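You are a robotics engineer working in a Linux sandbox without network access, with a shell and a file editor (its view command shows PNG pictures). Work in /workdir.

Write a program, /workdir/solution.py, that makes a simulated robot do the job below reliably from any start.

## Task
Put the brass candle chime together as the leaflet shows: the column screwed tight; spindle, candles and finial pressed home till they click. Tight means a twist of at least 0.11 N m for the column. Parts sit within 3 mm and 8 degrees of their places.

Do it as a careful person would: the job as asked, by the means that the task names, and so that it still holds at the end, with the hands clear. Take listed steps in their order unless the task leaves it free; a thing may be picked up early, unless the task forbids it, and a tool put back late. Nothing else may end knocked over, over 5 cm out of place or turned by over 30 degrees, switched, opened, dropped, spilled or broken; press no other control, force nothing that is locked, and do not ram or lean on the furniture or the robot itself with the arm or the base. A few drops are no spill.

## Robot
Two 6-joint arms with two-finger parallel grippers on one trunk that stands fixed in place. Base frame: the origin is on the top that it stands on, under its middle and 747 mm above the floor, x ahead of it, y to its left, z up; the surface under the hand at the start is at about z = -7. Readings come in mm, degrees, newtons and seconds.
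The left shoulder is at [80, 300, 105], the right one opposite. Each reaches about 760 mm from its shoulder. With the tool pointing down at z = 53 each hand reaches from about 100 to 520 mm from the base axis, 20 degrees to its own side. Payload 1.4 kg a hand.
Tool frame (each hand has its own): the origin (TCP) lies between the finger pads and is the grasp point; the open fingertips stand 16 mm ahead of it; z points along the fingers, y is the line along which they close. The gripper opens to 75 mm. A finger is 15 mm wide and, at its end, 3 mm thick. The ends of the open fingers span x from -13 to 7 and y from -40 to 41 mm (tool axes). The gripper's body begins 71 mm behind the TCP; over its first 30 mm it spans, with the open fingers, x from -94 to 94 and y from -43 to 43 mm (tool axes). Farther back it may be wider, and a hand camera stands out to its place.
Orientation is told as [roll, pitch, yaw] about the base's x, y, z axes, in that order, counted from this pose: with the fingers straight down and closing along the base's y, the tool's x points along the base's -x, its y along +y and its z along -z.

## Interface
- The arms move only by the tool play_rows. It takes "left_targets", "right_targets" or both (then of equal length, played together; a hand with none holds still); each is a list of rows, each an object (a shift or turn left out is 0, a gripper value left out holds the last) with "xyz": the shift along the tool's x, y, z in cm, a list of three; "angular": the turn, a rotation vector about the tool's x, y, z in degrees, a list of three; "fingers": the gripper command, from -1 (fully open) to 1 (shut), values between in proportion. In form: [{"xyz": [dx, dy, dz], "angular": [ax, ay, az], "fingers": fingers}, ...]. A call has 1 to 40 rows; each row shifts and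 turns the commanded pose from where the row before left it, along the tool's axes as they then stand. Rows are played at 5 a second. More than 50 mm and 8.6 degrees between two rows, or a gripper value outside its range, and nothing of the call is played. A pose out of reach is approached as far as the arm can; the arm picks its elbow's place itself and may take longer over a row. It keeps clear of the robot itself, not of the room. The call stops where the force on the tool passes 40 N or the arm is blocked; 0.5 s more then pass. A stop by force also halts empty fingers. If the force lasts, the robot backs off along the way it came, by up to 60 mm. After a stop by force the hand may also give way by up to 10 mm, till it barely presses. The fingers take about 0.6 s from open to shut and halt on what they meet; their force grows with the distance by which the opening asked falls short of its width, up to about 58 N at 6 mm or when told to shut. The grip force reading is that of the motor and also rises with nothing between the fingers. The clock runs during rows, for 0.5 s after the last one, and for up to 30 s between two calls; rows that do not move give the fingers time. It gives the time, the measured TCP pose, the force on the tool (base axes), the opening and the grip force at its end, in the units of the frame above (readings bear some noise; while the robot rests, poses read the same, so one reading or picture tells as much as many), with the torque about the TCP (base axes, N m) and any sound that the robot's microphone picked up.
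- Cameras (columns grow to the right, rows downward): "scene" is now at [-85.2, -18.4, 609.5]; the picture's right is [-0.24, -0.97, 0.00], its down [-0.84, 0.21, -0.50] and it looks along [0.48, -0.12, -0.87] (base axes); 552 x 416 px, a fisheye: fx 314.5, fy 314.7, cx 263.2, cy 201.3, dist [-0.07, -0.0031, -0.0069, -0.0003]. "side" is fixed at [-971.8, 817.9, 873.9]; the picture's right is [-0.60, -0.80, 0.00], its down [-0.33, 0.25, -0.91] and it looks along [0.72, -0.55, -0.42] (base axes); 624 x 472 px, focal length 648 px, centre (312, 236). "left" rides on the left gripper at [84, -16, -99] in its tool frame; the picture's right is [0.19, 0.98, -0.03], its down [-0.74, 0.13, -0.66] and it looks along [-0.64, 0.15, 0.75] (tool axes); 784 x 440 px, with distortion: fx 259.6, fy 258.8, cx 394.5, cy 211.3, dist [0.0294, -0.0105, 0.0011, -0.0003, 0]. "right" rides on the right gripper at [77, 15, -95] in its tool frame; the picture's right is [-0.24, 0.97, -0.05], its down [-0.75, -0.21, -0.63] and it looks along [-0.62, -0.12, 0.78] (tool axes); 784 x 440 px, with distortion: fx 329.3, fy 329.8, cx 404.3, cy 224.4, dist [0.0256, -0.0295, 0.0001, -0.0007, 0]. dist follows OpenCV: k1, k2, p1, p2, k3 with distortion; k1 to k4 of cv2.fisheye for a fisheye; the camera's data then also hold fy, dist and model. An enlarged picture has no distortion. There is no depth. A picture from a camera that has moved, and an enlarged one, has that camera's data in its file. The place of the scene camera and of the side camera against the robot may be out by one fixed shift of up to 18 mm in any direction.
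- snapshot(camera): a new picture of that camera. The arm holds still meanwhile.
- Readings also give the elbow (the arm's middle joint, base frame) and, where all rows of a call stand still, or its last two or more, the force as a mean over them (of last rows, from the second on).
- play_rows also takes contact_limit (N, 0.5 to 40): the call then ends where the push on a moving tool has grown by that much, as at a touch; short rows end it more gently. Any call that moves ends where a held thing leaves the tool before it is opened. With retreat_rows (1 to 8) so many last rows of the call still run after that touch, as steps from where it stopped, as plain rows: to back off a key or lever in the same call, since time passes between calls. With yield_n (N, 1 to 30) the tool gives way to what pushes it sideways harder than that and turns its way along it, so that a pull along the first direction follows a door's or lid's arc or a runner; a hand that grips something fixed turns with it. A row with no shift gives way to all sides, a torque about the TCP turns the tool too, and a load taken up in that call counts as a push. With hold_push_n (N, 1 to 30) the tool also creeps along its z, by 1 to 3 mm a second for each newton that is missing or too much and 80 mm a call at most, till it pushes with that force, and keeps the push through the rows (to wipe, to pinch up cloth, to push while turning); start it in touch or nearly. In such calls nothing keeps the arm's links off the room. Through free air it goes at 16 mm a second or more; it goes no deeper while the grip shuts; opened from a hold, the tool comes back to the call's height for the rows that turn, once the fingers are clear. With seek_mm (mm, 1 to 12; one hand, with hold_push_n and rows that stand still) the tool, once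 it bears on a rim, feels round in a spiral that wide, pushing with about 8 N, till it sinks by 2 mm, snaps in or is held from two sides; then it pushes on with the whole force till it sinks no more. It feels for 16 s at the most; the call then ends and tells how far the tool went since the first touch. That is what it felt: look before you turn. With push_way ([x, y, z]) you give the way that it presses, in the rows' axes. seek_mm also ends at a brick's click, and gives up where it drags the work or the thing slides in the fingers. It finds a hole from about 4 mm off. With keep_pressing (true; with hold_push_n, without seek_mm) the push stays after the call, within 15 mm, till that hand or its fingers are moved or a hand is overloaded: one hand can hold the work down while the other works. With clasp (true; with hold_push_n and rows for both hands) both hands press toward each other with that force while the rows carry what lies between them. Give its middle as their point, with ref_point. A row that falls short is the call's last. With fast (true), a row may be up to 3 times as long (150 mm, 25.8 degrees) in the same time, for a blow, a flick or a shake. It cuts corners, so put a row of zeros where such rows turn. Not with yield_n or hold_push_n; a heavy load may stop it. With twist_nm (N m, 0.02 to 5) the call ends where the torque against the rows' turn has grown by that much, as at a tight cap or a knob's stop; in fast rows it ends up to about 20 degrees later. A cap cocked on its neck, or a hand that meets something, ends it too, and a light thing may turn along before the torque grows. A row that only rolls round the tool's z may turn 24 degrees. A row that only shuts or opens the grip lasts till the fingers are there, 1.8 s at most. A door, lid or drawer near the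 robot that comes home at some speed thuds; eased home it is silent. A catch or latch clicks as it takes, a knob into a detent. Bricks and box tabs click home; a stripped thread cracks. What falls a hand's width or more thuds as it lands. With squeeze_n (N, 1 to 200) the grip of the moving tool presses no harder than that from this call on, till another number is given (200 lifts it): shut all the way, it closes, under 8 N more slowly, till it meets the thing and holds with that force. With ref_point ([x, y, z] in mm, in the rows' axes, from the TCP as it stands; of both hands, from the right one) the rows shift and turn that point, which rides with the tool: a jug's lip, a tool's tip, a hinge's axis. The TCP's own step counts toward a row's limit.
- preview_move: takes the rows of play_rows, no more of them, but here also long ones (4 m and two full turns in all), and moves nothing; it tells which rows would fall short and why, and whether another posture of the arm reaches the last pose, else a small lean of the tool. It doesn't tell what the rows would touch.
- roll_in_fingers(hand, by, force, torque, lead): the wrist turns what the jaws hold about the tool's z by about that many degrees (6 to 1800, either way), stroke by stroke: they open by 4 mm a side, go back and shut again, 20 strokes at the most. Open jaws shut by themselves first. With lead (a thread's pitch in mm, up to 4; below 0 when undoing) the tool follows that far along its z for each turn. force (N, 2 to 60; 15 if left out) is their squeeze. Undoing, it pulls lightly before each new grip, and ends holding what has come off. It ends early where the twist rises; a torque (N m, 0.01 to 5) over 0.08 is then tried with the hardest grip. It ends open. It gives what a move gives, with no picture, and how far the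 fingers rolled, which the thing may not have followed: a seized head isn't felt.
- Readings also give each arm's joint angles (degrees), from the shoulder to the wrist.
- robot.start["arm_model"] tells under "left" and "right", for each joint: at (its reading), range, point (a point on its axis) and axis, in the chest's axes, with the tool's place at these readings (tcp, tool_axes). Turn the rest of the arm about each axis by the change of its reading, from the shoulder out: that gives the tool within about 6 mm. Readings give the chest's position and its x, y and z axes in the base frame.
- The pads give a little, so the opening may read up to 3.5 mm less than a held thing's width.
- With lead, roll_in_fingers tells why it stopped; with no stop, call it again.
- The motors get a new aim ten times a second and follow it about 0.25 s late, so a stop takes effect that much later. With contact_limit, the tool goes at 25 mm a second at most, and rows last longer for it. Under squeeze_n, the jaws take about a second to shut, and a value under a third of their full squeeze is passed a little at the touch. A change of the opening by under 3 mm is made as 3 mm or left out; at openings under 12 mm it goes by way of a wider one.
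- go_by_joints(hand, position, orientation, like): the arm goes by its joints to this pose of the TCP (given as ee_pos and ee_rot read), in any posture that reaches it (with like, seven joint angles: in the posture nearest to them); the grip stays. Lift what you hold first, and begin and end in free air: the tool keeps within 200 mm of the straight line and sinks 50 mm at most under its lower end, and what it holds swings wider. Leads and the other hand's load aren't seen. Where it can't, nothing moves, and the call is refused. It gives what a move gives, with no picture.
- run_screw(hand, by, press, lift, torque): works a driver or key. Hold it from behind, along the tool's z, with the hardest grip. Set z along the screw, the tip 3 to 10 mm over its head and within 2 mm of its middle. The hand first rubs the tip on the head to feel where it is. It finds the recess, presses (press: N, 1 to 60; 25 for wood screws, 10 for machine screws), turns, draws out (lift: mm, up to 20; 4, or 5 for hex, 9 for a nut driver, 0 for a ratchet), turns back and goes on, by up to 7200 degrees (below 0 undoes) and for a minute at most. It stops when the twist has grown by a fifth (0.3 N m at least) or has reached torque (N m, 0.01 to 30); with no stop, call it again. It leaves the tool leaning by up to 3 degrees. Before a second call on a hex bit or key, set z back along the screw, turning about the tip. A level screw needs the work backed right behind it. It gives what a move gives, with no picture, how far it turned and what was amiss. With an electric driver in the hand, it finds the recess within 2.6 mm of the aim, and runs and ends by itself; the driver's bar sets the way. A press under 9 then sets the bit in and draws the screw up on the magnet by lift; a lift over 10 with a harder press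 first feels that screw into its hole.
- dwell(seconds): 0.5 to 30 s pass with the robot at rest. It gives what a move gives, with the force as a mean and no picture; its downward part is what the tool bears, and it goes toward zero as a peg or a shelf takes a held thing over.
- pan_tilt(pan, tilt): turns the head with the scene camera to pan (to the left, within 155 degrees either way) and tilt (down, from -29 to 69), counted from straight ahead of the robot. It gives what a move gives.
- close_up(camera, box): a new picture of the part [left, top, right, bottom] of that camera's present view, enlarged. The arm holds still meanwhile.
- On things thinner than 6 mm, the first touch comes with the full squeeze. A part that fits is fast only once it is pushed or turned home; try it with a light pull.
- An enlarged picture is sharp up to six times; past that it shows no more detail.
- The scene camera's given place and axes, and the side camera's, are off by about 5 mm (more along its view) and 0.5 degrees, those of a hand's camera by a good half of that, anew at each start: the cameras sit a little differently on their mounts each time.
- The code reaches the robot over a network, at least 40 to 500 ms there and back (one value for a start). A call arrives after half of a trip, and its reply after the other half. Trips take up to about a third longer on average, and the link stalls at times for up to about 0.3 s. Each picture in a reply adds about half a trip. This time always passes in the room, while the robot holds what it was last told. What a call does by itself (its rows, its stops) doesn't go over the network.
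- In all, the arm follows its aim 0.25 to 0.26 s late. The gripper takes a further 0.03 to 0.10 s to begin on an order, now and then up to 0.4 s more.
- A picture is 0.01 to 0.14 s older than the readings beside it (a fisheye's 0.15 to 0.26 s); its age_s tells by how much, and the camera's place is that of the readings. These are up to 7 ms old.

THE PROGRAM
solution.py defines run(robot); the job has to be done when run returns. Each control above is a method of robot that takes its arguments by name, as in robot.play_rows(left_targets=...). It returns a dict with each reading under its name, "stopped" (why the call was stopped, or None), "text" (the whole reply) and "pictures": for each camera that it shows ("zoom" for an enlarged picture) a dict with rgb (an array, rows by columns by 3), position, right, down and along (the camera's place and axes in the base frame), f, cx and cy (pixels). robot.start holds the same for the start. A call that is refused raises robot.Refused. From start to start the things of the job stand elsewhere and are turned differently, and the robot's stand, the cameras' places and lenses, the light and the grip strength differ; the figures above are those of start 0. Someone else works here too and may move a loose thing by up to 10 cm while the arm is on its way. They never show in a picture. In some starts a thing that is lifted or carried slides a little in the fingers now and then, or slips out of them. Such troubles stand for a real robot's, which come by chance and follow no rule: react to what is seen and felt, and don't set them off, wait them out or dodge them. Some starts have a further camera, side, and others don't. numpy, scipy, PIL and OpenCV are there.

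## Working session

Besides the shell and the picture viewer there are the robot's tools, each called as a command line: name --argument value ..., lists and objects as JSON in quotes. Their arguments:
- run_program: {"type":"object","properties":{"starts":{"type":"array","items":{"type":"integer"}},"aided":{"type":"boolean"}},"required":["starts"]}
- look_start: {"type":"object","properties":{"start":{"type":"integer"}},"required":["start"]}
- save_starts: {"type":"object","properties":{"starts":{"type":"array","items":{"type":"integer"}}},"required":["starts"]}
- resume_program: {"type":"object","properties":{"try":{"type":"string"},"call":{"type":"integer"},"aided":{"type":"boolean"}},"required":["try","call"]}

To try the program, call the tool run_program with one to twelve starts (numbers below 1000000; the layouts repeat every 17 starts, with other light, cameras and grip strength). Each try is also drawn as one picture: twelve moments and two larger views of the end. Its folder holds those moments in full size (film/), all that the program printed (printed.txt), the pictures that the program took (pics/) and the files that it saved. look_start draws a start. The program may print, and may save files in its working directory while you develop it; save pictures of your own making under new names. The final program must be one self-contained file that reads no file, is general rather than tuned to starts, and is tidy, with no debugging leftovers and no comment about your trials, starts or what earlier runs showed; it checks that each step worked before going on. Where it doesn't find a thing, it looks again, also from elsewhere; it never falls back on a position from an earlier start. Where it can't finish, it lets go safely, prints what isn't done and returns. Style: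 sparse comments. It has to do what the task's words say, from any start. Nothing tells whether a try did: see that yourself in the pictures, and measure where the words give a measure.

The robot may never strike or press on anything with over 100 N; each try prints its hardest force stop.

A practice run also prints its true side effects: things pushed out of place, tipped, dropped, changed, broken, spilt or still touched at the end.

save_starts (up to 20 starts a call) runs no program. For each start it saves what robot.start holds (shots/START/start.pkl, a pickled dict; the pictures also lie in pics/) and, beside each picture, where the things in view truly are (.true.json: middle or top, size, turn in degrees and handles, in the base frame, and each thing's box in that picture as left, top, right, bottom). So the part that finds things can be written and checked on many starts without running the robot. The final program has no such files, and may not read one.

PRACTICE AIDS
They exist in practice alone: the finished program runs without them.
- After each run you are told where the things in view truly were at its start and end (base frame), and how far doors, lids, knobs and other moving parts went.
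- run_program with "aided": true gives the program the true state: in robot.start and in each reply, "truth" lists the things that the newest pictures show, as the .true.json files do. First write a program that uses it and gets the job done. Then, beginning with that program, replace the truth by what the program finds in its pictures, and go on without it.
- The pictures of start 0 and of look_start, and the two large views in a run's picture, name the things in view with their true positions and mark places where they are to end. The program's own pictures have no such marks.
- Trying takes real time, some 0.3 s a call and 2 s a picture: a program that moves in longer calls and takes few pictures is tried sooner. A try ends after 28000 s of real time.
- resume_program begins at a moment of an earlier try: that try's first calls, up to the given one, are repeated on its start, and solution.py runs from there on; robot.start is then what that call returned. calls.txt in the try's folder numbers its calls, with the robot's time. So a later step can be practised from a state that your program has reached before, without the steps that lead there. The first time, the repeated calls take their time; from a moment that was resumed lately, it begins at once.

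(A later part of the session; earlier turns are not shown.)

```bash
cd /workdir && cat src/f_arm.py src/g_space.py
```

```text
from e_belief import *  # DEV
import dev  # DEV


# ---------------------------------------------------------------- the arms

HOME = np.array([0, -20, 0, 72, 0, 0.0])
LEVERS = np.array([7, 6.5, 5.5, 4, 3, 2.4])     # mm that the hand's parts go for a degree of each joint


class Setback(Exception):
    """A step went wrong and may be tried again."""


def travel(a, b):
    return norm((b - a) * LEVERS, axis=-1)


def paced(way, stride=42):
    """Postures along a route, one for each row, easing in and out."""
    marks = np.r_[0, np.cumsum([max(travel(a, b), 5.2 * abs(b - a).max()) + 1e-6 for a, b in zip(way, way[1:])])]
    count = int(marks[-1] / stride) + 4
    speed = np.minimum(np.minimum(np.arange(count), np.arange(count)[::-1]) + 0.6, 3.2)
    places = np.cumsum(speed) / speed.sum() * marks[-1]
    return np.column_stack([np.interp(places, marks, joint) for joint in np.transpose(way)])


def chain(root, q):
    """The frames of the six links and of the tool, for one posture or many."""
    frames, q = [root], np.asarray(q)
    for k, (shift, axis) in enumerate(JOINTS):
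        step = spin(axis, q[..., k])
        step[..., :3, 3] = shift
        frames.append(frames[-1] @ step)
    return frames[1:] + [frames[-1] @ FLANGE]


def posture(root, T):
    """The elbow-up joint angles for one tool pose or many; NaN where out of reach."""
    W = inv(root) @ T @ inv(FLANGE)
    swivel = np.arctan2(W[..., 1, 3], W[..., 0, 3])
    W = spin(2, -swivel / RAD) @ W
    pitch = np.arctan2(-W[..., 0, 0], -W[..., 2, 0]) + math.pi / 2
    side, roll = np.arcsin(np.clip(W[..., 1, 0], -1, 1)), np.arctan2(-W[..., 1, 2], W[..., 1, 1])
    upper, fore, wrist = JOINTS[2][0][2], norm(JOINTS[3][0]), JOINTS[4][0][0]
    out, up = W[..., 0, 3] - JOINTS[1][0][0] - wrist * np.cos(pitch), W[..., 2, 3] + wrist * np.sin(pitch)
    cos = (out ** 2 + up ** 2 - upper ** 2 - fore ** 2) / (2 * upper * fore)
    bend = np.arccos(np.where(abs(cos) < 1, cos, np.nan))
    shoulder = np.arctan2(out, up) - np.arctan2(fore * np.sin(bend), upper + fore * cos)
    elbow = bend - math.atan2(JOINTS[3][0][0], JOINTS[3][0][2])
    return np.stack([swivel, shoulder, elbow, pitch - shoulder - elbow, side, roll], -1) / RAD


def joint_twists(frames):
    """The twist that one radian of each joint gives, as columns."""
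    axes = np.array([T[:3, axis] for T, (_, axis) in zip(frames, JOINTS)])
    return np.hstack([np.cross([T[:3, 3] for T in frames[:6]], axes), axes]).T


def gravity_torques(q):
    frames = chain(np.eye(4), q)
    weights = -9.81 * MASSES[:, None] * UP
    loads = np.hstack([weights, np.cross([apply(T, c) for T, c in zip(frames, MASS_CENTRES)], weights)])
    return (np.cumsum(loads[::-1], axis=0)[::-1] * joint_twists(frames).T).sum(1) / 1000


def torques_from(q, lift, point):
    """The joint torques from an upward force at a point of the tool frame."""
    frames = chain(np.eye(4), q)
    point = frames[-1][..., :3, :] @ (*point, 1)
    levers = [np.cross(T[..., :3, axis], point - T[..., :3, 3])[..., 2] for T, (_, axis) in zip(frames, JOINTS)]
    return lift * np.stack(levers, -1) / 1000


class Arm:
    """One arm: its readings, the errors that lie between them and its true pose, and its moves."""
    USED = [0, 1, 3, 4, 5, 6]
    PLAY = np.array([0.2, 0.2, 0.25, 0.3, 0.25, 0.2])
    SHIVER = np.linspace(1, 0, 11) * (-1) ** np.arange(11)
    LASH = np.array([0, 0.25, 0.1, 0.1, 0.08, 0])

    def __init__(self, link, belief, side):
        self.link, self.belief, self.side = link, belief, side
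        start, model = link.reading, link.reading['arm_model'][side]
        self.inward = 1 if side == 'right' else -1
        signs, zeros = np.array([self.inward, 1, 1, 1, -self.inward, self.inward]), np.array([0, 0, 90, 0, 90, 0])
        self.low, self.high = np.sort((np.array(model['range'])[self.USED].T - zeros) * signs, axis=0)
        self.low[2] = max(self.low[2], -62)
        chest = np.round(start['chest position'])
        self.mount = pose(p=chest + [*model['point'][0][:2], model['point'][1][2]])
        self.root = Estimate(belief, self.mount @ spin(1, -1.1), spread((15, 8, 6), (0.3, 0.5, 1)))
        self.bias = Estimate(belief, np.zeros(6), [0.1, 0.5, 0.4, 3.5, 3, 3])
        self.flex = Estimate(belief, np.array([0, 0.03, 0.05, 0.28, 0.45, 0.28]), [0.01, 0.01, 0.01, 0.05, 0.1, 0.1])
        self.play = Estimate(belief, np.zeros(6), self.PLAY)
        self.q, self.held, self.cached, self.calibrated = None, None, None, False
        self.trim, self.failed, self.closed, self.adrift = np.zeros(6), [], False, False
        self.parked = HOME + (-80 * self.inward, 20, -12, 0, 0, 0)
        self.read()
        self.aim = self.reported
        picture = start['pictures'][side]
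        eye = self.given_eye = inv(pose(frame(*model['tool_axes'][::-2]), chest + model['tcp'])) @ camera_pose(picture)
        self.camera = Camera(belief, side, picture, eye, spread(3, 0.4), self)
        behind = apply(eye, (0, 0, -16))
        self.palm = Shape(blocks=[PALM_BLOCK, apply(eye, box((-13, 13), (-13, 13), (-29, -3))),
                                  drum((-30, 0, -122), behind, 6)])
        self.links = [Shape(blocks=blocks) for blocks in LINK_BLOCKS]
        self.fingers = [Shape(blocks=[b * (1, way, 1) for b in FINGER_BLOCKS]) for way in (1, -1)]
        self.jaws = Body(belief, OPEN_JAWS)
        self.jaws.put(self.pose(), spread((0.7, 0.1, 0.7), 0.1), self)
        # The errors largely cancel in the position at which the hand starts.
        J = np.linalg.solve(twist_basis(np.eye(3), self.reported[:3, 3]), self.twist())
        belief.observe(J[:3], offset(self.reported, self.pose())[:3], 2)

    def read(self):
        reading = self.link.reading
        turn = Rotation.from_euler('xyz', reading[self.side + '_ee_rot'], degrees=True).as_matrix()
        self.opening = reading[self.side + '_grip_width']
        self.force, self.moment = (np.array(reading[self.side + name]) for name in ('_contact_force', '_moment'))
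        self.stands_at(pose(turn * (-1, 1, -1), reading[self.side + '_ee_pos']))

    def stands_at(self, reported):
        before, q = self.q, posture(self.mount, reported)
        self.q, self.reported, self.torques, self.cached = q, reported, gravity_torques(q) + self.burden(q), None
        if before is not None:
            self.shake(abs(q - before).max() / 50 + np.eye(6)[0] * min(abs(q - before)[0], 0.5))

    def shake(self, amount):
        """Lets the estimate of the play in the gears fade. Cramped postures are modelled less well."""
        keep, cramped = np.exp(-np.asarray(amount)), 1 - self.state()[3]
        self.play.value = self.play.value * keep
        self.play.loosen(self.PLAY * (1 + 5 * cramped) * np.sqrt(1 - keep ** 2), keep)

    def burden(self, q, push=0):
        """The joint torques from the load's weight, less the force with which it is pushed down."""
        if not self.held:
            return np.zeros(6)
        return torques_from(q, push - self.held.kind.weight, apply(self.held.local(), self.held.shape.middle))

    def error(self, torques):
        return self.bias.value + self.flex.value * torques + self.LASH * np.tanh(torques / 0.03) + self.play.value

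    def rerooted(self, q, root):
        """The posture that puts the tool where q would from that root, as far as a few degrees allow."""
        change = np.nan_to_num(self.solve(chain(root, q)[-1]) - q)
        share = 7.6 / np.maximum(abs(change).max(-1, keepdims=True), 7.6)
        return q + share * change, share

    def state(self):
        values = [e.value for e in (self.root, self.bias, self.flex, self.play)]
        if self.cached is None or any(a is not b for a, b in zip(values, self.cached[0])):
            q, share = self.rerooted(self.q, self.root.value)
            q = q + self.error(self.torques)
            frames = chain(self.mount, q)
            self.cached = values, q, frames, joint_twists(frames) * RAD, share
        return self.cached[1:]

    def angles(self):
        return self.state()[0]

    def frames(self):
        return self.state()[1]

    def pose(self):
        return self.frames()[-1]

    def twist(self):
        joints = self.state()[2]
        return self.belief.twist((self.root, twist_basis(np.eye(3), self.root.value[:3, 3])),
                                 (self.bias, joints), (self.play, joints), (self.flex, joints * self.torques))

    def is_parked(self):
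        return travel(self.angles(), self.parked) < 40

    def tool_at(self, q):
        return chain(self.mount, q)[-1]

    def solve(self, T):
        return posture(self.mount, T)

    def reading_for(self, q, torques):
        """What the joints read when the arm truly stands at q."""
        return self.rerooted(q - self.error(torques), self.mount @ inv(self.root.value) @ self.mount)[0]

    def slack(self, q):
        """Degrees left to the nearest joint limit, true or read; below 0 for what can't be reached."""
        read = self.reading_for(q, self.torques)
        left = np.minimum(np.minimum(q, read) - self.low, self.high - np.maximum(q, read))
        return np.nan_to_num(left.min(-1), nan=-99)

    def awkward(self, q):
        """A cost for postures that are cramped, stretched, near a limit or like one that failed."""
        wrist = norm(chain(self.mount, q)[4][..., :2, 3] - self.mount[:2, 3], axis=-1)
        return (3 * ramp(wrist, 190, 60) + 2 * ramp(q[..., 2], -25, -62) + 2 * ramp(abs(q[..., 4]), 55, 90)
                + ramp(self.slack(q), 8, 1) + sum(6 * ramp(norm(q - bad, axis=-1), 30, 0) for bad in self.failed))

    def solids(self, frames=None, opening=None):
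        frames = frames or self.frames()
        half = (self.opening if opening is None else opening) / 2
        fingers = [(shape, frames[-1] @ pose(p=way * half * Y)) for shape, way in zip(self.fingers, (1, -1))]
        return [*zip(self.links, frames), (self.palm, frames[-1]), *fingers]

    def command_for(self, q, push):
        """The pose to command so that the arm truly stands at q and pushes down with that force."""
        burden = self.burden(q, push)
        q = self.reading_for(q, gravity_torques(q) + burden) - burden / STIFFNESS
        return self.tool_at(np.clip(q, self.low + 0.3, self.high - 0.3))

    def commands_through(self, postures, push):
        """Commanded poses, a row apart, that lead the arm through these true postures."""
        aims = [self.aim]
        for q, force in zip(postures, np.ones(len(postures)) * push):
            gap = offset(goal := self.command_for(q, force), aims[-1])
            pieces = int(max(norm(gap[:3]) / 48, norm(gap[3:]) / RAD / 8.3)) + 1
            aims += [nudged(aims[-1], gap * k / pieces) for k in range(1, pieces)] + [goal]
        return aims[1:]

    def play_rows(self, aims, **fingers):
        legs = list(itertools.pairwise([self.aim, *aims]))
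        steps = [inv(a) @ b for a, b in legs]
        rows = [{'xyz': (T[:3, 3] / 10).tolist(), 'angular': (rotvec(T[:3, :3]) / RAD).tolist()} for T in steps]
        reply = self.link.call('play_rows', **{self.side + '_targets': [fingers] * bool(fingers) + rows})
        self.aim = aims[-1]
        if reply['stopped']:
            self.aim, self.adrift = self.reported, True
            raise Setback(f'the {self.side} arm {reply["stopped"]}')
        if 'out of reach' in reply['text']:
            way = np.vstack([line(a, b, 3) for a, b in legs])
            self.aim, self.adrift = min(way, key=lambda T: norm(offset(T, self.reported) / spread(3, 1))), True
            raise Setback(f'the {self.side} arm fell short')

    def anchor(self):
        """Rows count from the commanded pose, so after a stop that pose is set anew."""
        if self.adrift:
            T = self.reported
            turn = Rotation.from_matrix(T[:3, :3] * (-1, 1, -1)).as_euler('xyz', degrees=True)
            with suppress(Setback):
                self.adrift = bool(self.link.call(
                    'go_by_joints', hand=self.side, position=T[:3, 3].tolist(), orientation=turn.tolist(),
                    like=self.link.reading[self.side + '_joint angles'])['stopped'])
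                self.aim = self.reported if self.adrift else T

    def take_route(self, way):
        self.anchor()
        self.follow([*paced(way), way[-1]])
        self.anchor()
        self.trim = np.zeros(6)

    def follow(self, postures, push=0):
        if np.isnan(postures).any():
            raise Setback(f'the {self.side} arm cannot reach there')
        aims = self.commands_through(postures, push)
        for k in range(0, len(aims), 40):
            self.play_rows(aims[k:k + 40])

    def glide(self, T, step=10):
        """Leads the tool straight to T."""
        self.follow(self.solve(np.array([*line(self.pose(), T, step), T])) + self.trim)

    def ease(self, T, within):
        """Glides to T, and on by as much as friction holds the tool back."""
        for _ in range(3):
            self.glide(T, 6)
            if norm(offset(self.pose(), T)[:3]) < within:
                break
            self.trim = np.clip(self.trim + 0.8 * (self.solve(T) - self.angles()), -3, 3)

    def settle(self, T, within, tries=5):
        """Brings the tool to T; a fading shiver frees the joints from their friction."""
        goal = self.solve(T)
        for gain in [1, 0.7, 0.5, 0.4, 0.3, 0.3, 0.3][:tries]:
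            way = self.solve(line(self.pose(), T, 10))
            self.follow(np.vstack([way, goal + np.outer(self.SHIVER, (1, 1, -1, 1, 1, 1))]) + self.trim)
            self.trim = np.clip(self.trim + gain * (goal - self.angles()), -4, 4)
            dev.log('   settle', offset(self.pose(), T)[:3], self.trim)  # DEV
            if norm(offset(self.pose(), T)[:3] * (1, 1, 0.4)) < within:
                break

    def open_to(self, opening):
        self.anchor()
        self.closed = not opening
        self.play_rows([self.aim], fingers=float(np.clip(1 - 2 * opening / FULL_OPENING, -1, 1)))


class Link:
    """Passes calls on to the robot and keeps its newest readings."""

    def __init__(self, robot):
        self.robot, self.reading, self.arms, self.clicks = robot, robot.start, [], 0

    def call(self, name, **arguments):
        try:
            reply = getattr(self.robot, name)(**arguments)
        except self.robot.Refused as refusal:
            raise Setback(f'{name} was refused: {refusal}') from None
        self.clicks += any(sound in str(reply.get('heard')) for sound in ('snap', 'click'))
        if 'left_ee_pos' in reply:
            self.reading = reply
            for arm in self.arms:
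                arm.read()
        return reply

    def enlarge(self, camera, corners):
        picture = self.call('close_up', camera=camera.name, box=[float(c) for c in corners])['pictures']['zoom']
        if camera.carrier:
            camera.carrier.stands_at(camera_pose(picture) @ inv(camera.carrier.given_eye))
        return View(camera, picture['rgb'], picture['f'], (picture['cx'] - 0.5, picture['cy'] - 0.5))

    def view(self, camera, points, margin):
        """A picture of these points and margin mm around them; None if they are out of the camera's sight."""
        local = apply(inv(camera.pose()), points)
        local = local[camera.lens.shows(local)]
        if len(local) < 0.2 * len(points):
            return None
        uv = camera.lens.pixels(np.vstack([local + margin * d for d in (X, -X, Y, -Y)]))
        middle, half = (uv.max(0) + uv.min(0)) / 2, np.maximum(np.ptp(uv, axis=0) / 2, camera.lens.size / 16)
        return self.enlarge(camera, np.clip([middle - half, middle + half], 0, camera.lens.size - 1).ravel())
from f_arm import *  # DEV


# ---------------------------------------------------------------- keeping clear

FAR, TIGHT, NIMBLE = 30, 5, 3


class Space:
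    """What one arm has to keep clear of. It may touch the target with its fingers, and mates with its load."""

    def __init__(self, cell, arm, target=None, mates=(), alone=False, beside=()):
        self.cell, self.arm, self.opening = cell, arm, arm.opening
        self.load = arm.held and apply(arm.held.local(), arm.held.shape.skin)
        self.target = target and target.skin()
        other = cell.other(arm)
        postures = [other.parked if alone else other.angles(), *beside]
        solids = [solid for q in postures for solid in other.solids(chain(other.mount, q))]
        clouds = [(apply(T, shape.skin), 22, None) for shape, T in solids]
        clouds += [(FIXED.skin, 4, None), (cell.clutter, 0, None)]
        clouds += [(b.skin(), 8 * (b.kind is LEAFLET), b) for b in cell.bodies
                   if b.known and b not in (target, arm.held)]
        self.points = np.vstack([c[0] for c in clouds])
        self.margins = np.concatenate([np.full(len(c[0]), c[1]) for c in clouds])
        self.foreign = np.concatenate([np.full(len(c[0]), c[2] not in mates) for c in clouds])
        self.columns = np.ascontiguousarray(self.points.T)

    @cached_property
    def tree(self):
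        return cKDTree(self.points[self.foreign])

    def load_clearance(self, points):
        distance, index = self.tree.query(points, distance_upper_bound=2 * FAR)
        near = np.isfinite(distance)
        return (distance[near] - self.margins[self.foreign][index[near]]).min(initial=FAR)

    def clearance(self, q, nimble=1):
        """The least room round the arm in mm, up to FAR; that round fingers and load counts nimble times."""
        if self.arm.slack(q) < 0.5:
            return -FAR
        frames = chain(self.arm.mount, q)
        solids = self.arm.solids(frames, self.opening)
        corners = [apply(T, shape.corners) for shape, T in solids]
        rooms = np.full(len(solids) + 1, float(FAR))
        for k, ((shape, T), points) in list(enumerate(zip(solids, corners)))[1:]:
            low, high = points.min(0)[:, None] - FAR, points.max(0)[:, None] + FAR
            near = ((self.columns > low) & (self.columns < high)).all(0)
            if near.any():
                rooms[k] = (shape.distance(apply(inv(T), self.points[near])) - self.margins[near]).min()
            if low[2] < FAR:
                rooms[k] = min(rooms[k], (points[:, 2] - self.cell.floor(points)).min())
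            if self.target is not None and k >= len(solids) - 3:
                rooms[k] = min(rooms[k], shape.distance(apply(inv(T), self.target)).min() + 2)
        hand = np.vstack([apply(T, shape.skin) for shape, T in solids[-3:]])
        as_read = self.arm.tool_at(self.arm.reading_for(q, self.arm.torques)) @ inv(frames[-1])
        rooms[0] = nimble * (GUARDED.distance(apply(as_read, hand)).min() - 3)
        if self.load is not None:
            load = apply(frames[-1], self.load)
            rooms[-1] = min(self.load_clearance(load), (load[:, 2] - self.cell.floor(load)).min() + 3 * (nimble - 1))
            corners.append(load[::4])
        rooms[-3:] *= nimble
        hand = np.vstack(corners[len(solids) - 3:])
        return min(FAR, *rooms, *(shape.distance(apply(inv(T), hand)).min() - 6 for shape, T in solids[:3]))

    def cheapest(self, paths, extra, bound=math.inf):
        """The cost and index of the best of these short paths of tool poses; no index if none is under the bound."""
        hand = np.vstack([apply(T, shape.corners) for shape, T in self.arm.solids([pose()], self.opening)[-3:]])
        lowest = (paths[:, 0, 2, :3] @ hand.T).min(1) + paths[:, 0, 2, 3]
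        numbers, best = np.flatnonzero((lowest > self.cell.table() + 1) & (extra < bound)), None
        q = self.arm.solve(paths[numbers])
        costs = np.where(self.arm.slack(q).min(1) > 2, self.arm.awkward(q).max(1) + extra[numbers], math.inf)
        for k in np.argsort(costs):
            cost = costs[k]
            for angles in q[k]:
                if cost < bound:
                    room = self.clearance(angles, NIMBLE)
                    cost = max(cost, costs[k] + 30 / room - 30 / FAR) if room > TIGHT else math.inf
            if cost < bound:
                bound, best = cost, numbers[k]
        return bound, best

    def above(self, q):
        """Postures with the tool higher up, leaning outward where it has to."""
        T = self.arm.tool_at(q)
        sideways = np.cross(heading(q[0]), UP)
        for rise, back in ((35, 0), (80, 0), (140, 0), (200, 30), (60, 60)):
            shift = rise * UP - back * heading(q[0])
            tries = self.arm.solve(np.array([nudged(T, np.r_[shift, sideways * a * RAD]) for a in range(0, 60, 8)]))
            yield from tries[self.arm.slack(tries) > 3][:1]

    def route(self, start, goal):
        """Postures that lead from start to goal by clear, straight steps of the joints; None if there are none."""
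        ends = [(q, min((room := self.clearance(q)) - 1.5, 0.7 * room)) for q in (start, goal)]
        berth = 14 + 4 * min(len(self.arm.failed), 3)

        def free(q):
            return self.clearance(q) > min(berth, *(room + 0.06 * max(travel(q, end) - 40, 0) for end, room in ends))

        def open_between(a, b):
            steps = np.linspace(a, b, int(travel(a, b) / 16) + 3)[1:-1]
            return all(map(free, steps[len(steps) // 2::4])) and all(map(free, steps))

        if self.clearance(goal) < 0:
            return None
        if open_between(start, goal):
            return [start, goal]
        seeds = [*self.above(start), *self.above(goal)]
        seeds += [HOME + q * (1, 0, 0, 0, keep, 1) for q in np.linspace(start, goal, 3) for keep in (0, 1)]
        nodes, checked = [start, goal, *filter(free, seeds)], {}
        for scatter in (8, 15, 25, 35):
            cost = travel(np.array(nodes)[:, None], np.array(nodes)) + 20
            for _ in range(60):
                for (i, j), passable in checked.items():
                    cost[i, j] = cost[j, i] = cost[i, j] * passable
                came, way = dijkstra(cost, indices=1, return_predecessors=True)[1], [0]
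                while came[way[-1]] >= 0:
                    way.append(came[way[-1]])
                if len(way) == 1:
                    break
                for i, j in map(sorted, zip(way, way[1:])):
                    if (i, j) not in checked:
                        checked[i, j] = open_between(nodes[i], nodes[j])
                    if not checked[i, j]:
                        break
                else:
                    return [nodes[i] for i in way]
            nodes += filter(free, [q + self.cell.rng.normal(0, scatter, 6) for q in seeds + 4 * [start, goal]])
        return None
```

```bash
cd /workdir && cat src/h_find.py src/i_cell.py
```

```text
from g_space import *  # DEV
import dev  # DEV


# ---------------------------------------------------------------- finding things anywhere in a picture

def table_grid(step, z):
    return np.stack(np.meshgrid(np.arange(-40, 760, step), np.arange(-760, 760, step), [z]), -1)[:, :, 0]


def seed_places(view, kind, height, step, covered):
    """Places at that height round which the picture has more of the kind's colour than near by."""
    grid = table_grid(step, height)
    colour = view.colour_at(kind.colour, grid)
    colour[norm(abs(grid[..., :2]) - SHOULDER, axis=-1) > REACH + 150 * kind.flat] = 0
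    likely = colour > 0
    colour[likely] *= ~covered(grid[likely])
    width = round(np.median(np.ptp(kind.shape.cage, axis=0)) * 0.8 / step) | 1
    amount = ndimage.uniform_filter(np.nan_to_num(colour), width)
    return grid[amount > np.maximum(0.2, 0.6 * ndimage.maximum_filter(amount, width))]


def polished(view, body, T, solids, rng):
    """The pose near T that suits the view best, and how well."""
    shape, lean = body.shape, body.kind.lean(T) + 0.5
    step, ray = max(3, shape.radius / 20), unit(apply(T, shape.middle) - view.camera.pose()[:3, 3])
    doubt = np.diag(spread((step, step, 3), (lean, lean, 200 / shape.radius)) ** 2)
    doubt[:3, :3] += 25 * np.outer(ray, ray) * (not body.kind.flat)
    for scale in (1, 0.3, 0.1):
        trace = Trace(view, body, T, solids)
        if len(trace) < 20 or trace.share < 0.3:
            return 0, T
        T, score = search([trace], T, scale * doubt, rng, 600)
    return score * min(0.45 + trace.likeness(T), 1) * min(0.4 + trace.share, 1) * body.kind.odds(T), T


def distinct(kind, scored, most):
    """The best of these scored poses that differ from each other."""
    shape, marks, found = kind.shape, [], []
    for _, T in sorted(scored, key=lambda pair: -pair[0]):
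        mark = np.r_[apply(T, shape.middle) / (0.4 * shape.radius), T[:3, 2] * 2, T[:3, 0] * 3 * bool(kind.period)]
        if len(marks) < most and all(norm(mark - other) > 1 for other in marks):
            marks.append(mark)
            found.append(T)
    return found


def likely_poses(view, body, table, tilts, covered):
    """Rough, distinct poses of the body that may suit this view."""
    kind, shape, rough = body.kind, body.shape, []
    step = max(3, shape.radius / 20)
    for tilt in tilts:
        attitudes = kind.attitudes(tilt)
        height = shape.middle[2] if kind.flat else BOARD_Z / 2 - apply(attitudes[0], shape.skin)[:, 2].min()
        seeds = seed_places(view, kind, table + height, step, covered)
        patches = np.floor(seeds[:, :2] / (70 + shape.radius)) @ (1, 100)
        for patch in np.unique(patches):
            places = seeds[patches == patch]
            for attitude in attitudes:
                poses = np.tile(attitude, (len(places) + 1, 1, 1))
                poses[:, :3, 3] += [places.mean(0), *places]
                trace = Trace(view, body, poses[0], (), 100)
                if trace.share > 0.3:
                    scores = edge_score([trace], poses, 1.5 * step)
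                    T = poses[scores.argmax()]
                    rough.append((scores.max() * (0.4 + trace.likeness(T)) * (1 + trace.share) * kind.odds(T), T))
    return distinct(kind, rough, 10)


def fallen_poses(views, body, spot):
    """Rough poses, at any angle and height round the spot, that may suit the edges of all views."""
    kind, shape, rough, votes = body.kind, body.shape, [], 0
    step = 3 + shape.radius / 22
    grid = spot + np.mgrid[-135:135:step, -135:135:step, 4:205:step].reshape(3, -1).T
    for view in views:
        coloured = cv2.dilate(view.colours[kind.colour], np.ones((5, 5)))
        blur = 0.4 * shape.radius * view.f / norm(spot - view.camera.pose()[:3, 3])
        density = np.sqrt(cv2.GaussianBlur((coloured + 0.1) * view.edges, (0, 0), blur))
        votes = votes + ndimage.map_coordinates(density / density.max(), view.project(grid).T[::-1], order=0)
    places = grid[np.argsort(-votes)[:3000]]
    for tilt, roll in itertools.product(range(0, 181, 12), range(0, kind.period or 1, 15)):
        for yaw in np.linspace(0, 360, int(2 + 30 * math.sin(tilt * RAD)))[1:]:
            poses = np.tile(spin(2, yaw) @ spin(1, tilt) @ spin(2, roll) @ pose(p=-shape.middle), (len(places), 1, 1))
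            poses[:, :3, 3] += places
            scores = edge_score([t for view in views if (t := Trace(view, body, poses[0], (), 70))], poses, step)
            rough.append((scores.max(), poses[scores.argmax()].copy()))
    return distinct(kind, rough, 24)
from h_find import *  # DEV
import dev  # DEV


# ---------------------------------------------------------------- the workplace: looking and moving about

class Cell:
    def __init__(self, robot):
        self.link, self.belief, self.rng = Link(robot), Belief(), np.random.default_rng(1)
        self.arms = self.link.arms = [Arm(self.link, self.belief, side) for side in ('left', 'right')]
        self.bodies = [Body(self.belief, kind) for kind in (
            BASE, LEAFLET, PARTS_BOARD, CANDLE_BOARD,
            FAN, CAROUSEL, COLUMN, *[CANDLE] * 4, FINIAL, BELL, BELL, SPINDLE)]
        self.base, self.boards = self.bodies[0], self.bodies[2:4]
        self.base.put(pose(p=(300, 0, -7)), spread(100, 0))
        self.clutter = np.zeros((0, 3))
        self.link.call('pan_tilt', pan=0, tilt=55)
        picture = self.link.call('snapshot', camera='scene')['pictures']['scene']
        self.head = Camera(self.belief, 'scene', picture, camera_pose(picture), spread(10, 0.6))

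    def all(self, kind):
        return [b for b in self.bodies if b.kind is kind]

    def loose(self, kind):
        return [b for b in self.all(kind) if not b.fitted]

    def open_seats(self):
        """The empty seats of the first step of the leaflet that has any."""
        taken = [b.seat for b in self.base.riders]
        return next(filter(None, ([seat for seat in seats if seat not in taken] for seats in STEPS)), [])

    def mates_of(self, seat):
        return [self.base] + [b for b in self.base.riders if b.seat.place == seat.place]

    def attach(self, body, seat, T):
        body.put(T, spread((0.3, 0.3, 1.5), (0.5, 0.5, 5)), self.base)
        body.seat = seat
        self.base.riders.append(body)

    def height(self, body):
        return apply(inv(self.base.pose()), body.point(0))[2]

    def hangs_home(self, body):
        return body.seat.finish == 'hang' and self.height(body) < body.seat.home + 2.5

    def other(self, arm):
        return self.arms[arm is self.arms[0]]

    def table(self):
        return self.base.point(0)[2]

    def floor(self, points, margin=2):
        """The height of the table, board or base under each point."""
        height = np.zeros(len(points))
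        for b in self.boards:
            if b.known:
                height[(abs(apply(inv(b.pose()), points)[:, :2]) < b.shape.cage[-1, :2] + margin).all(1)] = BOARD_Z
        height[norm(points[:, :2] - self.base.point(0)[:2], axis=1) < (78 + margin) * self.base.known] = PLATE_Z
        return self.table() + height

    def ground(self, body, camera):
        """One camera tells distance poorly: slides the body along the line of sight till it rests on something."""
        skin, ray = body.skin(), body.middle() - camera.pose()[:3, 3]
        gap = 0 if body.kind.flat or body.perched else (skin[:, 2] - self.floor(skin, -2)).min()
        body.estimate.value = shifted(body.estimate.value, ray * np.clip(gap / max(-ray[2], 1), -0.025, 0.025))

    def solids(self, but=(), arms=None):
        found = [(b.shape, b.pose()) for b in self.bodies if b.known and b not in but]
        return found + [s for arm in (self.arms if arms is None else arms) for s in arm.solids()] + [(FIXED, pose())]

    def doubt(self, body, other, point=None):
        """Covariance of the body's shift (of its middle, or at the point) and turn against the other."""
        basis = twist_basis(np.eye(3), body.middle() if point is None else point)
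        J = np.linalg.solve(basis, body.twist() - other.twist())
        return J @ self.belief.cov @ J.T

    def go(self, arm, q):
        way = Space(self, arm).route(arm.angles(), q)
        if way is None:
            arm.failed.append(np.nan_to_num(q))
            raise Setback(f'no clear way for the {arm.side} arm')
        arm.take_route(way)

    def park(self, arm):
        if not arm.is_parked():
            self.go(arm, arm.parked)

    def rise(self):
        for arm in self.arms:
            T = arm.pose()
            way = arm.solve(np.array([T, nudged(T, np.r_[0, 0, 50, 0, -14 * RAD, 0])]))
            arm.take_route([*way, HOME, arm.parked])

    def viewpoints(self, arm, middle, near, far, low, high, count=8000):
        """Random postures whose camera sees the middle past the fingers, with the ways from it to the camera."""
        def draw(a, b):
            return self.rng.uniform(a, b, count)
        outward = spin(2, draw(0, 360)) @ spin(1, 90 - draw(low, high))
        eyes = outward @ spin(0, 180) @ spin(2, draw(0, 360)) @ spin(1, draw(-30, 30)) @ spin(0, draw(-22, -4))
        eyes[:, :3, 3] = middle + outward[:, :3, 2] * draw(near, far)[:, None]
        q = arm.solve(eyes @ inv(arm.camera.local()))
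        good = (arm.slack(q) > 5) & (abs(q[:, 4]) < 65)
        return q[good], eyes[good, :3, 3] - middle

    def high_viewpoints(self, arm, *where):
        postures = self.viewpoints(arm, *where, 16000)[0]
        return postures[arm.tool_at(postures)[:, 2, 3] > self.table() + 160]

    def sees(self, arm, q, points, but=()):
        """The share of the points that the arm's camera would see from the posture q."""
        frames = chain(arm.mount, q)
        eye = frames[-1] @ arm.camera.local()
        shown = arm.camera.lens.shows(apply(inv(eye), points), 12)
        return (shown & unhidden(points, eye[:3, 3], self.solids(but, [self.other(arm)]) + arm.solids(frames))).mean()

    def go_to_best(self, arm, postures, costs, test, **allowed):
        """Takes a cheap posture that is clear, passes the test and can be got to."""
        space, failures = Space(self, arm, **allowed), 0
        ranks = np.unique((np.linspace(0, 1, 400, endpoint=False) ** 2 * len(costs)).astype(int))[:len(costs)]
        for q in postures[np.argsort(costs)[ranks]]:
            if failures < 3 and space.clearance(q) > 22 and test(q):
                if way := space.route(arm.angles(), q):
                    arm.take_route(way)
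                    return True
                failures += 1
        return False

    def trace(self, view, body, T):
        solids = [] if body.kind is OPEN_JAWS else self.solids([body, *body.riders])
        trace = Trace(view, body, T, solids)
        return trace if len(trace) >= 20 else None

    def look(self, camera, body, *others):
        points = np.vstack([b.skin() for b in (body, *others)])
        return self.link.view(camera, points, 6 + 2 * math.sqrt(self.doubt(body, camera).diagonal()[:3].max()))

    def sight(self, body, *views, least=0.55, widest=9):
        """Fits a body whose place is roughly known. True if it is there, False if not, None if it is out of sight."""
        T = expected = body.pose()
        least *= 1 if body.carrier else body.kind.contrast
        traces = [t for t in (self.trace(view, body, T) for view in views if view) if t and t.share > 0.1]
        if not traces:
            return None
        doubt = self.doubt(body, traces[-1].view.camera) + np.diag(spread(0.7, 0.3) ** 2)
        saved, best, clear = self.belief.save(), (least, None), max(t.share for t in traces) > 0.55
        for widen in (1, 3, 9):
            if widen <= widest and best[0] < least + 0.05:
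                T = search(traces, T, widen * doubt, self.rng, 1000 * widen)[0]
                traces = [self.trace(t.view, body, T) or t for t in traces]
                # An unlikely miss loosens the belief rather than bending it, and has to fit the better.
                miss = apply(T, body.shape.middle) - apply(expected, body.shape.middle)
                surprise = ramp(math.sqrt(miss @ np.linalg.solve(doubt[:3, :3], miss)), 2.5, 6)
                if not body.fitted:
                    body.estimate.loosen(surprise * body.freedom(max(4, norm(miss))))
                for arm in filter(None, (t.view.camera.carrier for t in traces)):
                    arm.play.loosen(2 * surprise * Arm.PLAY)
                fit(self.belief, traces, {body: T})
                dev.show(traces, 'sight', miss, np.sqrt(doubt.diagonal()[:3]), surprise)  # DEV
                supports = [t.support for t in traces]
                merit = min(np.mean(supports), min(supports) + 0.2) - 0.12 * surprise
                if merit > best[0]:
                    best = merit, self.belief.save()
                self.belief.restore(saved)
        if best[1]:
            self.belief.restore(best[1])
            return True
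        return False if clear else None

    def candidates(self, body, view, tilts, anywhere=False, hints=()):
        """Scored poses of the body in this view, best first."""
        eye, table, solids = view.camera.pose()[:3, 3], self.table(), self.solids([body])
        cover = self.solids([b for b in self.bodies if anywhere and b.kind is not body.kind
                             or b.kind.colour != body.kind.colour and b.kind is not LEAFLET])

        def covered(points):
            return ~unhidden(eye + (points - eye) * (table - eye[2]) / (points[:, 2:] - eye[2]), eye, cover)

        poses = [*hints, *likely_poses(view, body, table, tilts, covered)]
        if body.kind is SPINDLE:
            # It can stand only in its holder on the board.
            poses = [T for T in poses if T[2, 2] < 0.7 or self.floor(T[None, :3, 3])[0] > table]
            poses += [self.boards[0].pose() @ pose(p=(*p, BOARD_Z)) for p in SPINDLE_HOLDERS if self.boards[0].known]
        return sorted((polished(view, body, T, solids, self.rng) for T in poses), key=lambda pair: -pair[0])

    def identify(self, body, view, hint, anywhere=False):
        """Finds the body afresh in a close view, however it lies there."""
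        saved, body.found = self.belief.save(), False
        best, rests = (0, saved), []
        for score, T in self.candidates(body, view, body.kind.rests, anywhere, [hint]):
            rests.append(body.kind.rest_near(T))
            trace = score > 0.25 and rests.count(rests[-1]) < 3 and self.trace(view, body, T)
            twins = [b for b in self.all(body.kind) if b.known and norm(b.middle() - apply(T, b.shape.middle)) < 9]
            if trace and not twins:
                self.set_down(body, T)
                fit(self.belief, [trace], {body: T})
                self.ground(body, view.camera)
                merit = min((score + trace.support) / 2, trace.support + 0.04,
                            trace.all_round() + (0.3 if body.kind.flat else 0.12))
                if merit * body.kind.odds(T) > max(best[0] + 0.01, 0.4):  # DEV
                    dev.show([trace], 'identify', score, trace.all_round(), trace.likeness(body.pose()), dev.off(body))  # DEV
                plausible = merit > 0.55 and trace.likeness(body.pose()) > 0.1 and trace.share > 0.45
                if plausible and merit * body.kind.odds(T) > best[0]:
                    best = merit * body.kind.odds(T), self.belief.save()
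                self.belief.restore(saved)
        self.belief.restore(best[1])
        body.found = best[1] is not saved
        return body.found

    def set_down(self, body, T):
        """Believes the body to rest at about T."""
        body.perched = False
        if body is self.base:
            body.estimate.value = T @ pose(p=body.pivot + (0, 0, self.table() - T[2, 3]))
            body.estimate.value[:3, :3] = frame(UP, T[:3, 0])
            body.estimate.loosen(body.freedom(40), keep=(0, 0, 1, 1, 1, 0))
            return
        if body.kind.lean(T) <= 1:
            T = pose(frame(UP * T[2, 2], T[:3, 0]), apply(T, body.pivot)) @ pose(p=-body.pivot)
        body.put(T, spread(40, (body.kind.lean(T), body.kind.lean(T), 20)))
        gap = body.point(0)[2] - self.table()
        if not body.kind.flat:
            gap = body.skin()[:, 2].min() - self.floor(body.middle()[None])[0]
        J = np.linalg.solve(twist_basis(np.eye(3), body.middle()), body.twist() - self.base.twist())
        self.belief.observe(J[2:3], [-gap], 0.3 if body.kind.flat else 4)

    def views_round(self, spot):
        """What the head and both hands see of the space over the spot."""
        marks = spot + np.vstack([ring(125, 0, 12), ring(60, 190, 6)])
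        for arm in self.arms:
            self.park(arm)
        views = [self.link.view(self.head, marks, 10)]
        for arm in self.arms:
            postures = self.high_viewpoints(arm, spot + 60 * UP, 260, 400, 25, 60)
            eyes = (arm.tool_at(postures) @ arm.camera.local())[:, :3, 3]
            costs = arm.awkward(postures) - 4 * unit(eyes - spot) @ heading(-arm.inward * self.rng.uniform(50, 110))
            if self.go_to_best(arm, postures, costs, lambda q: self.sees(arm, q, marks, self.bodies) > 0.85):
                views.append(self.link.view(arm.camera, marks, 10))
        return list(filter(None, views))

    def find_fallen(self, body, spot, views):
        """Looks for a part that has fallen against or onto other things, or into its seat."""
        def traces(of, T, within, most=260):
            return [t for view in within if len(t := Trace(view, of, T, self.solids(
                [of, *of.riders], self.arms * bool(view.camera.carrier)), most)) > 12]

        def polish(T, *scales):
            score = 0
            for scale in scales:
                if seen := traces(body, T, fresh):
                    T, score = search(seen, T, np.diag(spread(4 * scale, 7 * scale) ** 2), self.rng, 600)
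                    score *= 0.6 + 0.4 * sum(t.share for t in seen) / len(views)
            return score, T

        dev.scene(self, views, body, spot)  # DEV
        others, body.perched = [b for b in self.bodies if b.known], True
        for view in views:
            self.check(view, [b for b in others if b.kind is not LEAFLET])
        fresh = [view.without([t for b in others for t in traces(b, b.pose(), [view], 5000)]) for view in views]
        seats = {seat: self.base.pose() @ seat.pose() for seat in self.open_seats() if seat.kind is body.kind}
        hints = [T @ spin(2, roll) for T in seats.values() for roll in range(0, body.kind.period or 1, 15)]
        scored = [polish(T, 1, 0.4) for T in hints + fallen_poses(fresh, body, spot)]
        dev.S['scored'] = scored, fresh  # DEV
        score, T = max((polish(T, 0.5, 0.15) for T in distinct(body.kind, scored, 4)), key=lambda pair: pair[0])
        saved, seen = self.belief.save(), traces(body, T, views)
        if score > 0.25:
            body.put(T, spread(5, 8))
            fit(self.belief, seen, {body: T})
            dev.show(seen, 'fallen', score, dev.off(body))  # DEV
            body.found = bool(np.average([t.support for t in seen], weights=[len(t) for t in seen]) > 0.55 * body.kind.contrast)
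        if not body.found:
            body.perched = False
            return self.belief.restore(saved)
        for seat, home in seats.items():
            x, y, z = apply(inv(home), body.middle()) - body.shape.middle
            if math.hypot(x, y) < 4 and angle(body.axis(), UP) < 7 and seat.home + z < seat.meet - 4:
                self.attach(body, seat, realigned(body.pose(), raised(home, z)))

    def find_missing(self, view, anywhere=False):
        for body in self.bodies:
            tried = []
            tilts = body.kind.rests[:None if view.camera.carrier or anywhere or body.middle().any() else 1]
            for score, T in [] if body.known or body.fitted else self.candidates(body, view, tilts, anywhere):
                middle = apply(T, body.shape.middle)
                if score > 0.33 and len(tried) < 3 and all(norm(middle - p) > 0.5 * body.shape.radius for p in tried):
                    tried.append(middle)
                    dev.log('candidate', body.kind.name, score, middle)  # DEV
                    close = view if body.kind.shape.radius > 140 else self.link.view(
                        view.camera, apply(T, body.shape.skin), 14)
                    if close and self.identify(body, close, T, anywhere):
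                        break

    def check(self, view, bodies):
        """Forgets those of the bodies that the view shows to be gone; True if there are none."""
        gone = False
        for body in [b for b in bodies if view and b.known and not b.carrier]:
            saved = self.belief.save()
            if self.sight(body, view, widest=1) is False:
                body.found = self.sight(body, self.look(view.camera, body)) is not False
                gone |= not body.found
            elif view.camera is self.head:
                self.belief.restore(saved)
            self.ground(body, view.camera)
        return not gone

    def panorama(self):
        """One sharp picture of the whole table, joined from the head's enlarged ones."""
        f, (left, top, right, bottom) = 800, (-1.02, -0.6, 1.02, 0.44)
        centre = -f * np.array([left, top])
        rgb = np.zeros((round(f * (bottom - top)), round(f * (right - left)), 3), np.uint8)
        for xs, ys in [((-0.6, 0.6), (top, 0))] + [((x - 0.34, x + 0.34), (-0.24, 0.42)) for x in (-0.66, 0.66, 0)]:
            uv = self.head.lens.pixels(box(np.linspace(*xs, 5), np.linspace(*ys, 5), [1]))
            tile = self.link.enlarge(self.head, np.clip([uv.min(0), uv.max(0)], 0, self.head.lens.size - 1).ravel())
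            warp = np.column_stack([np.eye(2) * f / tile.f, centre - tile.centre * f / tile.f])
            cv2.warpAffine(tile.rgb, warp, rgb.shape[1::-1], rgb, cv2.INTER_CUBIC, cv2.BORDER_TRANSPARENT)
        return View(self.head, rgb, f, centre)

    def wide_views(self):
        """The head's view, then the hands' views of one part of the table after another."""
        for arm in self.arms:
            self.park(arm)
        yield (view := self.panorama())
        grid = table_grid(30, self.table() + 15).reshape(-1, 3)
        grid = grid[(grid[:, 0] > 20) & (grid[:, 0] < 580) & (abs(grid[:, 1]) < 640)]
        unseen = np.ones(len(grid))
        while True:
            eye = view.camera.pose()[:3, 3]
            unseen[view.inside(view.project(grid), 20) & unhidden(grid, eye, self.solids(self.all(LEAFLET)))] *= 0.1
            missing = next(b for b in self.bodies if not b.known)
            board = self.boards[missing.kind in (CANDLE, BELL)]
            clue = missing.middle() if missing.middle().any() else board.middle()
            weights = unseen * np.exp(-norm(grid - clue, axis=1) / 200)
            spot = max(grid[::3], key=lambda p: weights[norm(grid - p, axis=1) < 140].sum())
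            unseen[norm(grid - spot, axis=1) < 140] *= 0.4
            arm = self.arms[int(spot[1] < 0)]
            postures, marks = self.high_viewpoints(arm, spot, 300, 420, 50, 90), spot + ring(110, 0, 16)
            self.park(self.other(arm))
            costs = travel(postures, arm.angles()) + 200 * arm.awkward(postures)
            dev.log('sweep', missing.kind.name, spot)  # DEV
            if any(self.go_to_best(arm, postures, costs, lambda q: self.sees(arm, q, marks, self.bodies) > share)
                   for share in (0.9, 0.6)):
                yield (view := self.link.view(arm.camera, marks, 90))

    def survey(self, *needed):
        """Brings the map of the table up to date."""
        def search_round(spot, within):
            for body in needed:
                if not body.known and not body.kind.flat and norm((body.middle() - spot)[:2]) < within:
                    self.find_fallen(body, spot, self.views_round(spot))

        patches = []
        search_round(self.base.point(0), 115 * self.base.known)
        for count, view in enumerate(self.wide_views()):
            self.check(view, self.bodies)
            self.find_missing(view, anywhere=count > 2)
            grid = table_grid(12, self.table() + 20)
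            cloth = np.nan_to_num(view.colour_at('brass', grid) + view.colour_at('red', grid)) > 0.5
            patches.append((grid[ndimage.binary_opening(cloth, np.ones((4, 4)))], view.camera.pose()[:3, 3]))
            if all(b.known for b in (self.bodies if count < 6 else needed)) or count == 14:
                break
        for b in [b for b in needed if not b.known and b.middle().any()] + [self.base]:
            search_round(np.r_[b.middle()[:2], self.table()], 300)
        if not all(b.known for b in needed):
            raise Setback('not found: ' + ', '.join(b.kind.name for b in needed if not b.known))
        if all(b.known for b in self.bodies):
            parts = cKDTree(np.vstack([b.skin() for b in self.bodies]))
            cloth = np.vstack([points[unhidden(points, eye, self.solids(arms=()))] for points, eye in patches])
            self.clutter = np.vstack([self.clutter, cloth[parts.query(cloth)[0] > 35] + 15 * UP])
        holders = [b.point(0) + HOLDER.skin for b in self.bodies if b.known and b.in_holder(b.pose())]
        self.clutter = thinned(np.vstack([self.clutter, *holders]), 5)

    def calibrate(self, arm):
        """Learns the arm's errors by looking at the base from postures that differ widely."""
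        postures, place = self.high_viewpoints(arm, self.base.point(25), 190, 400, 28, 85), self.base.skin()
        marks, visited, sightings, prior = place[::25], [], [], self.belief.save()
        while len(sightings) < 7 and len(visited) < len(sightings) + 2:
            costs = 0.05 * travel(postures, arm.angles()) + 40 * arm.awkward(postures)
            if visited:
                costs -= norm((postures[:, None] - visited) * (1.5, 1, 1, 1, 1, 0.7), axis=2).min(1)
            if not self.go_to_best(arm, postures, costs, lambda q: self.sees(arm, q, marks, [self.base]) > 0.8):
                break
            visited.append(arm.angles())
            for body in [self.base] if sightings else [arm.jaws, self.base]:
                if self.sight(body, view := self.look(arm.camera, body), least=0.6, widest=3):
                    sightings.append((arm.reported, body, view))
        self.park(arm)
        learnt, now = self.belief.save(), arm.reported
        self.belief.restore(prior)
        self.check(self.look(self.head, self.base), [self.base])
        if not self.base.known or abs(self.base.skin() - place).max() > 2.5 or len(sightings) < 5:
            raise Setback(f'the {arm.side} camera could not be tied to the base')
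        # A second pass starts near the answer, where the filter's linear model holds.
        self.belief.restore((learnt[0], prior[1]))
        for reported, body, view in sightings:
            arm.stands_at(reported)
            self.sight(body, view, least=0.6, widest=3)
        arm.stands_at(now)
        arm.calibrated = True
```

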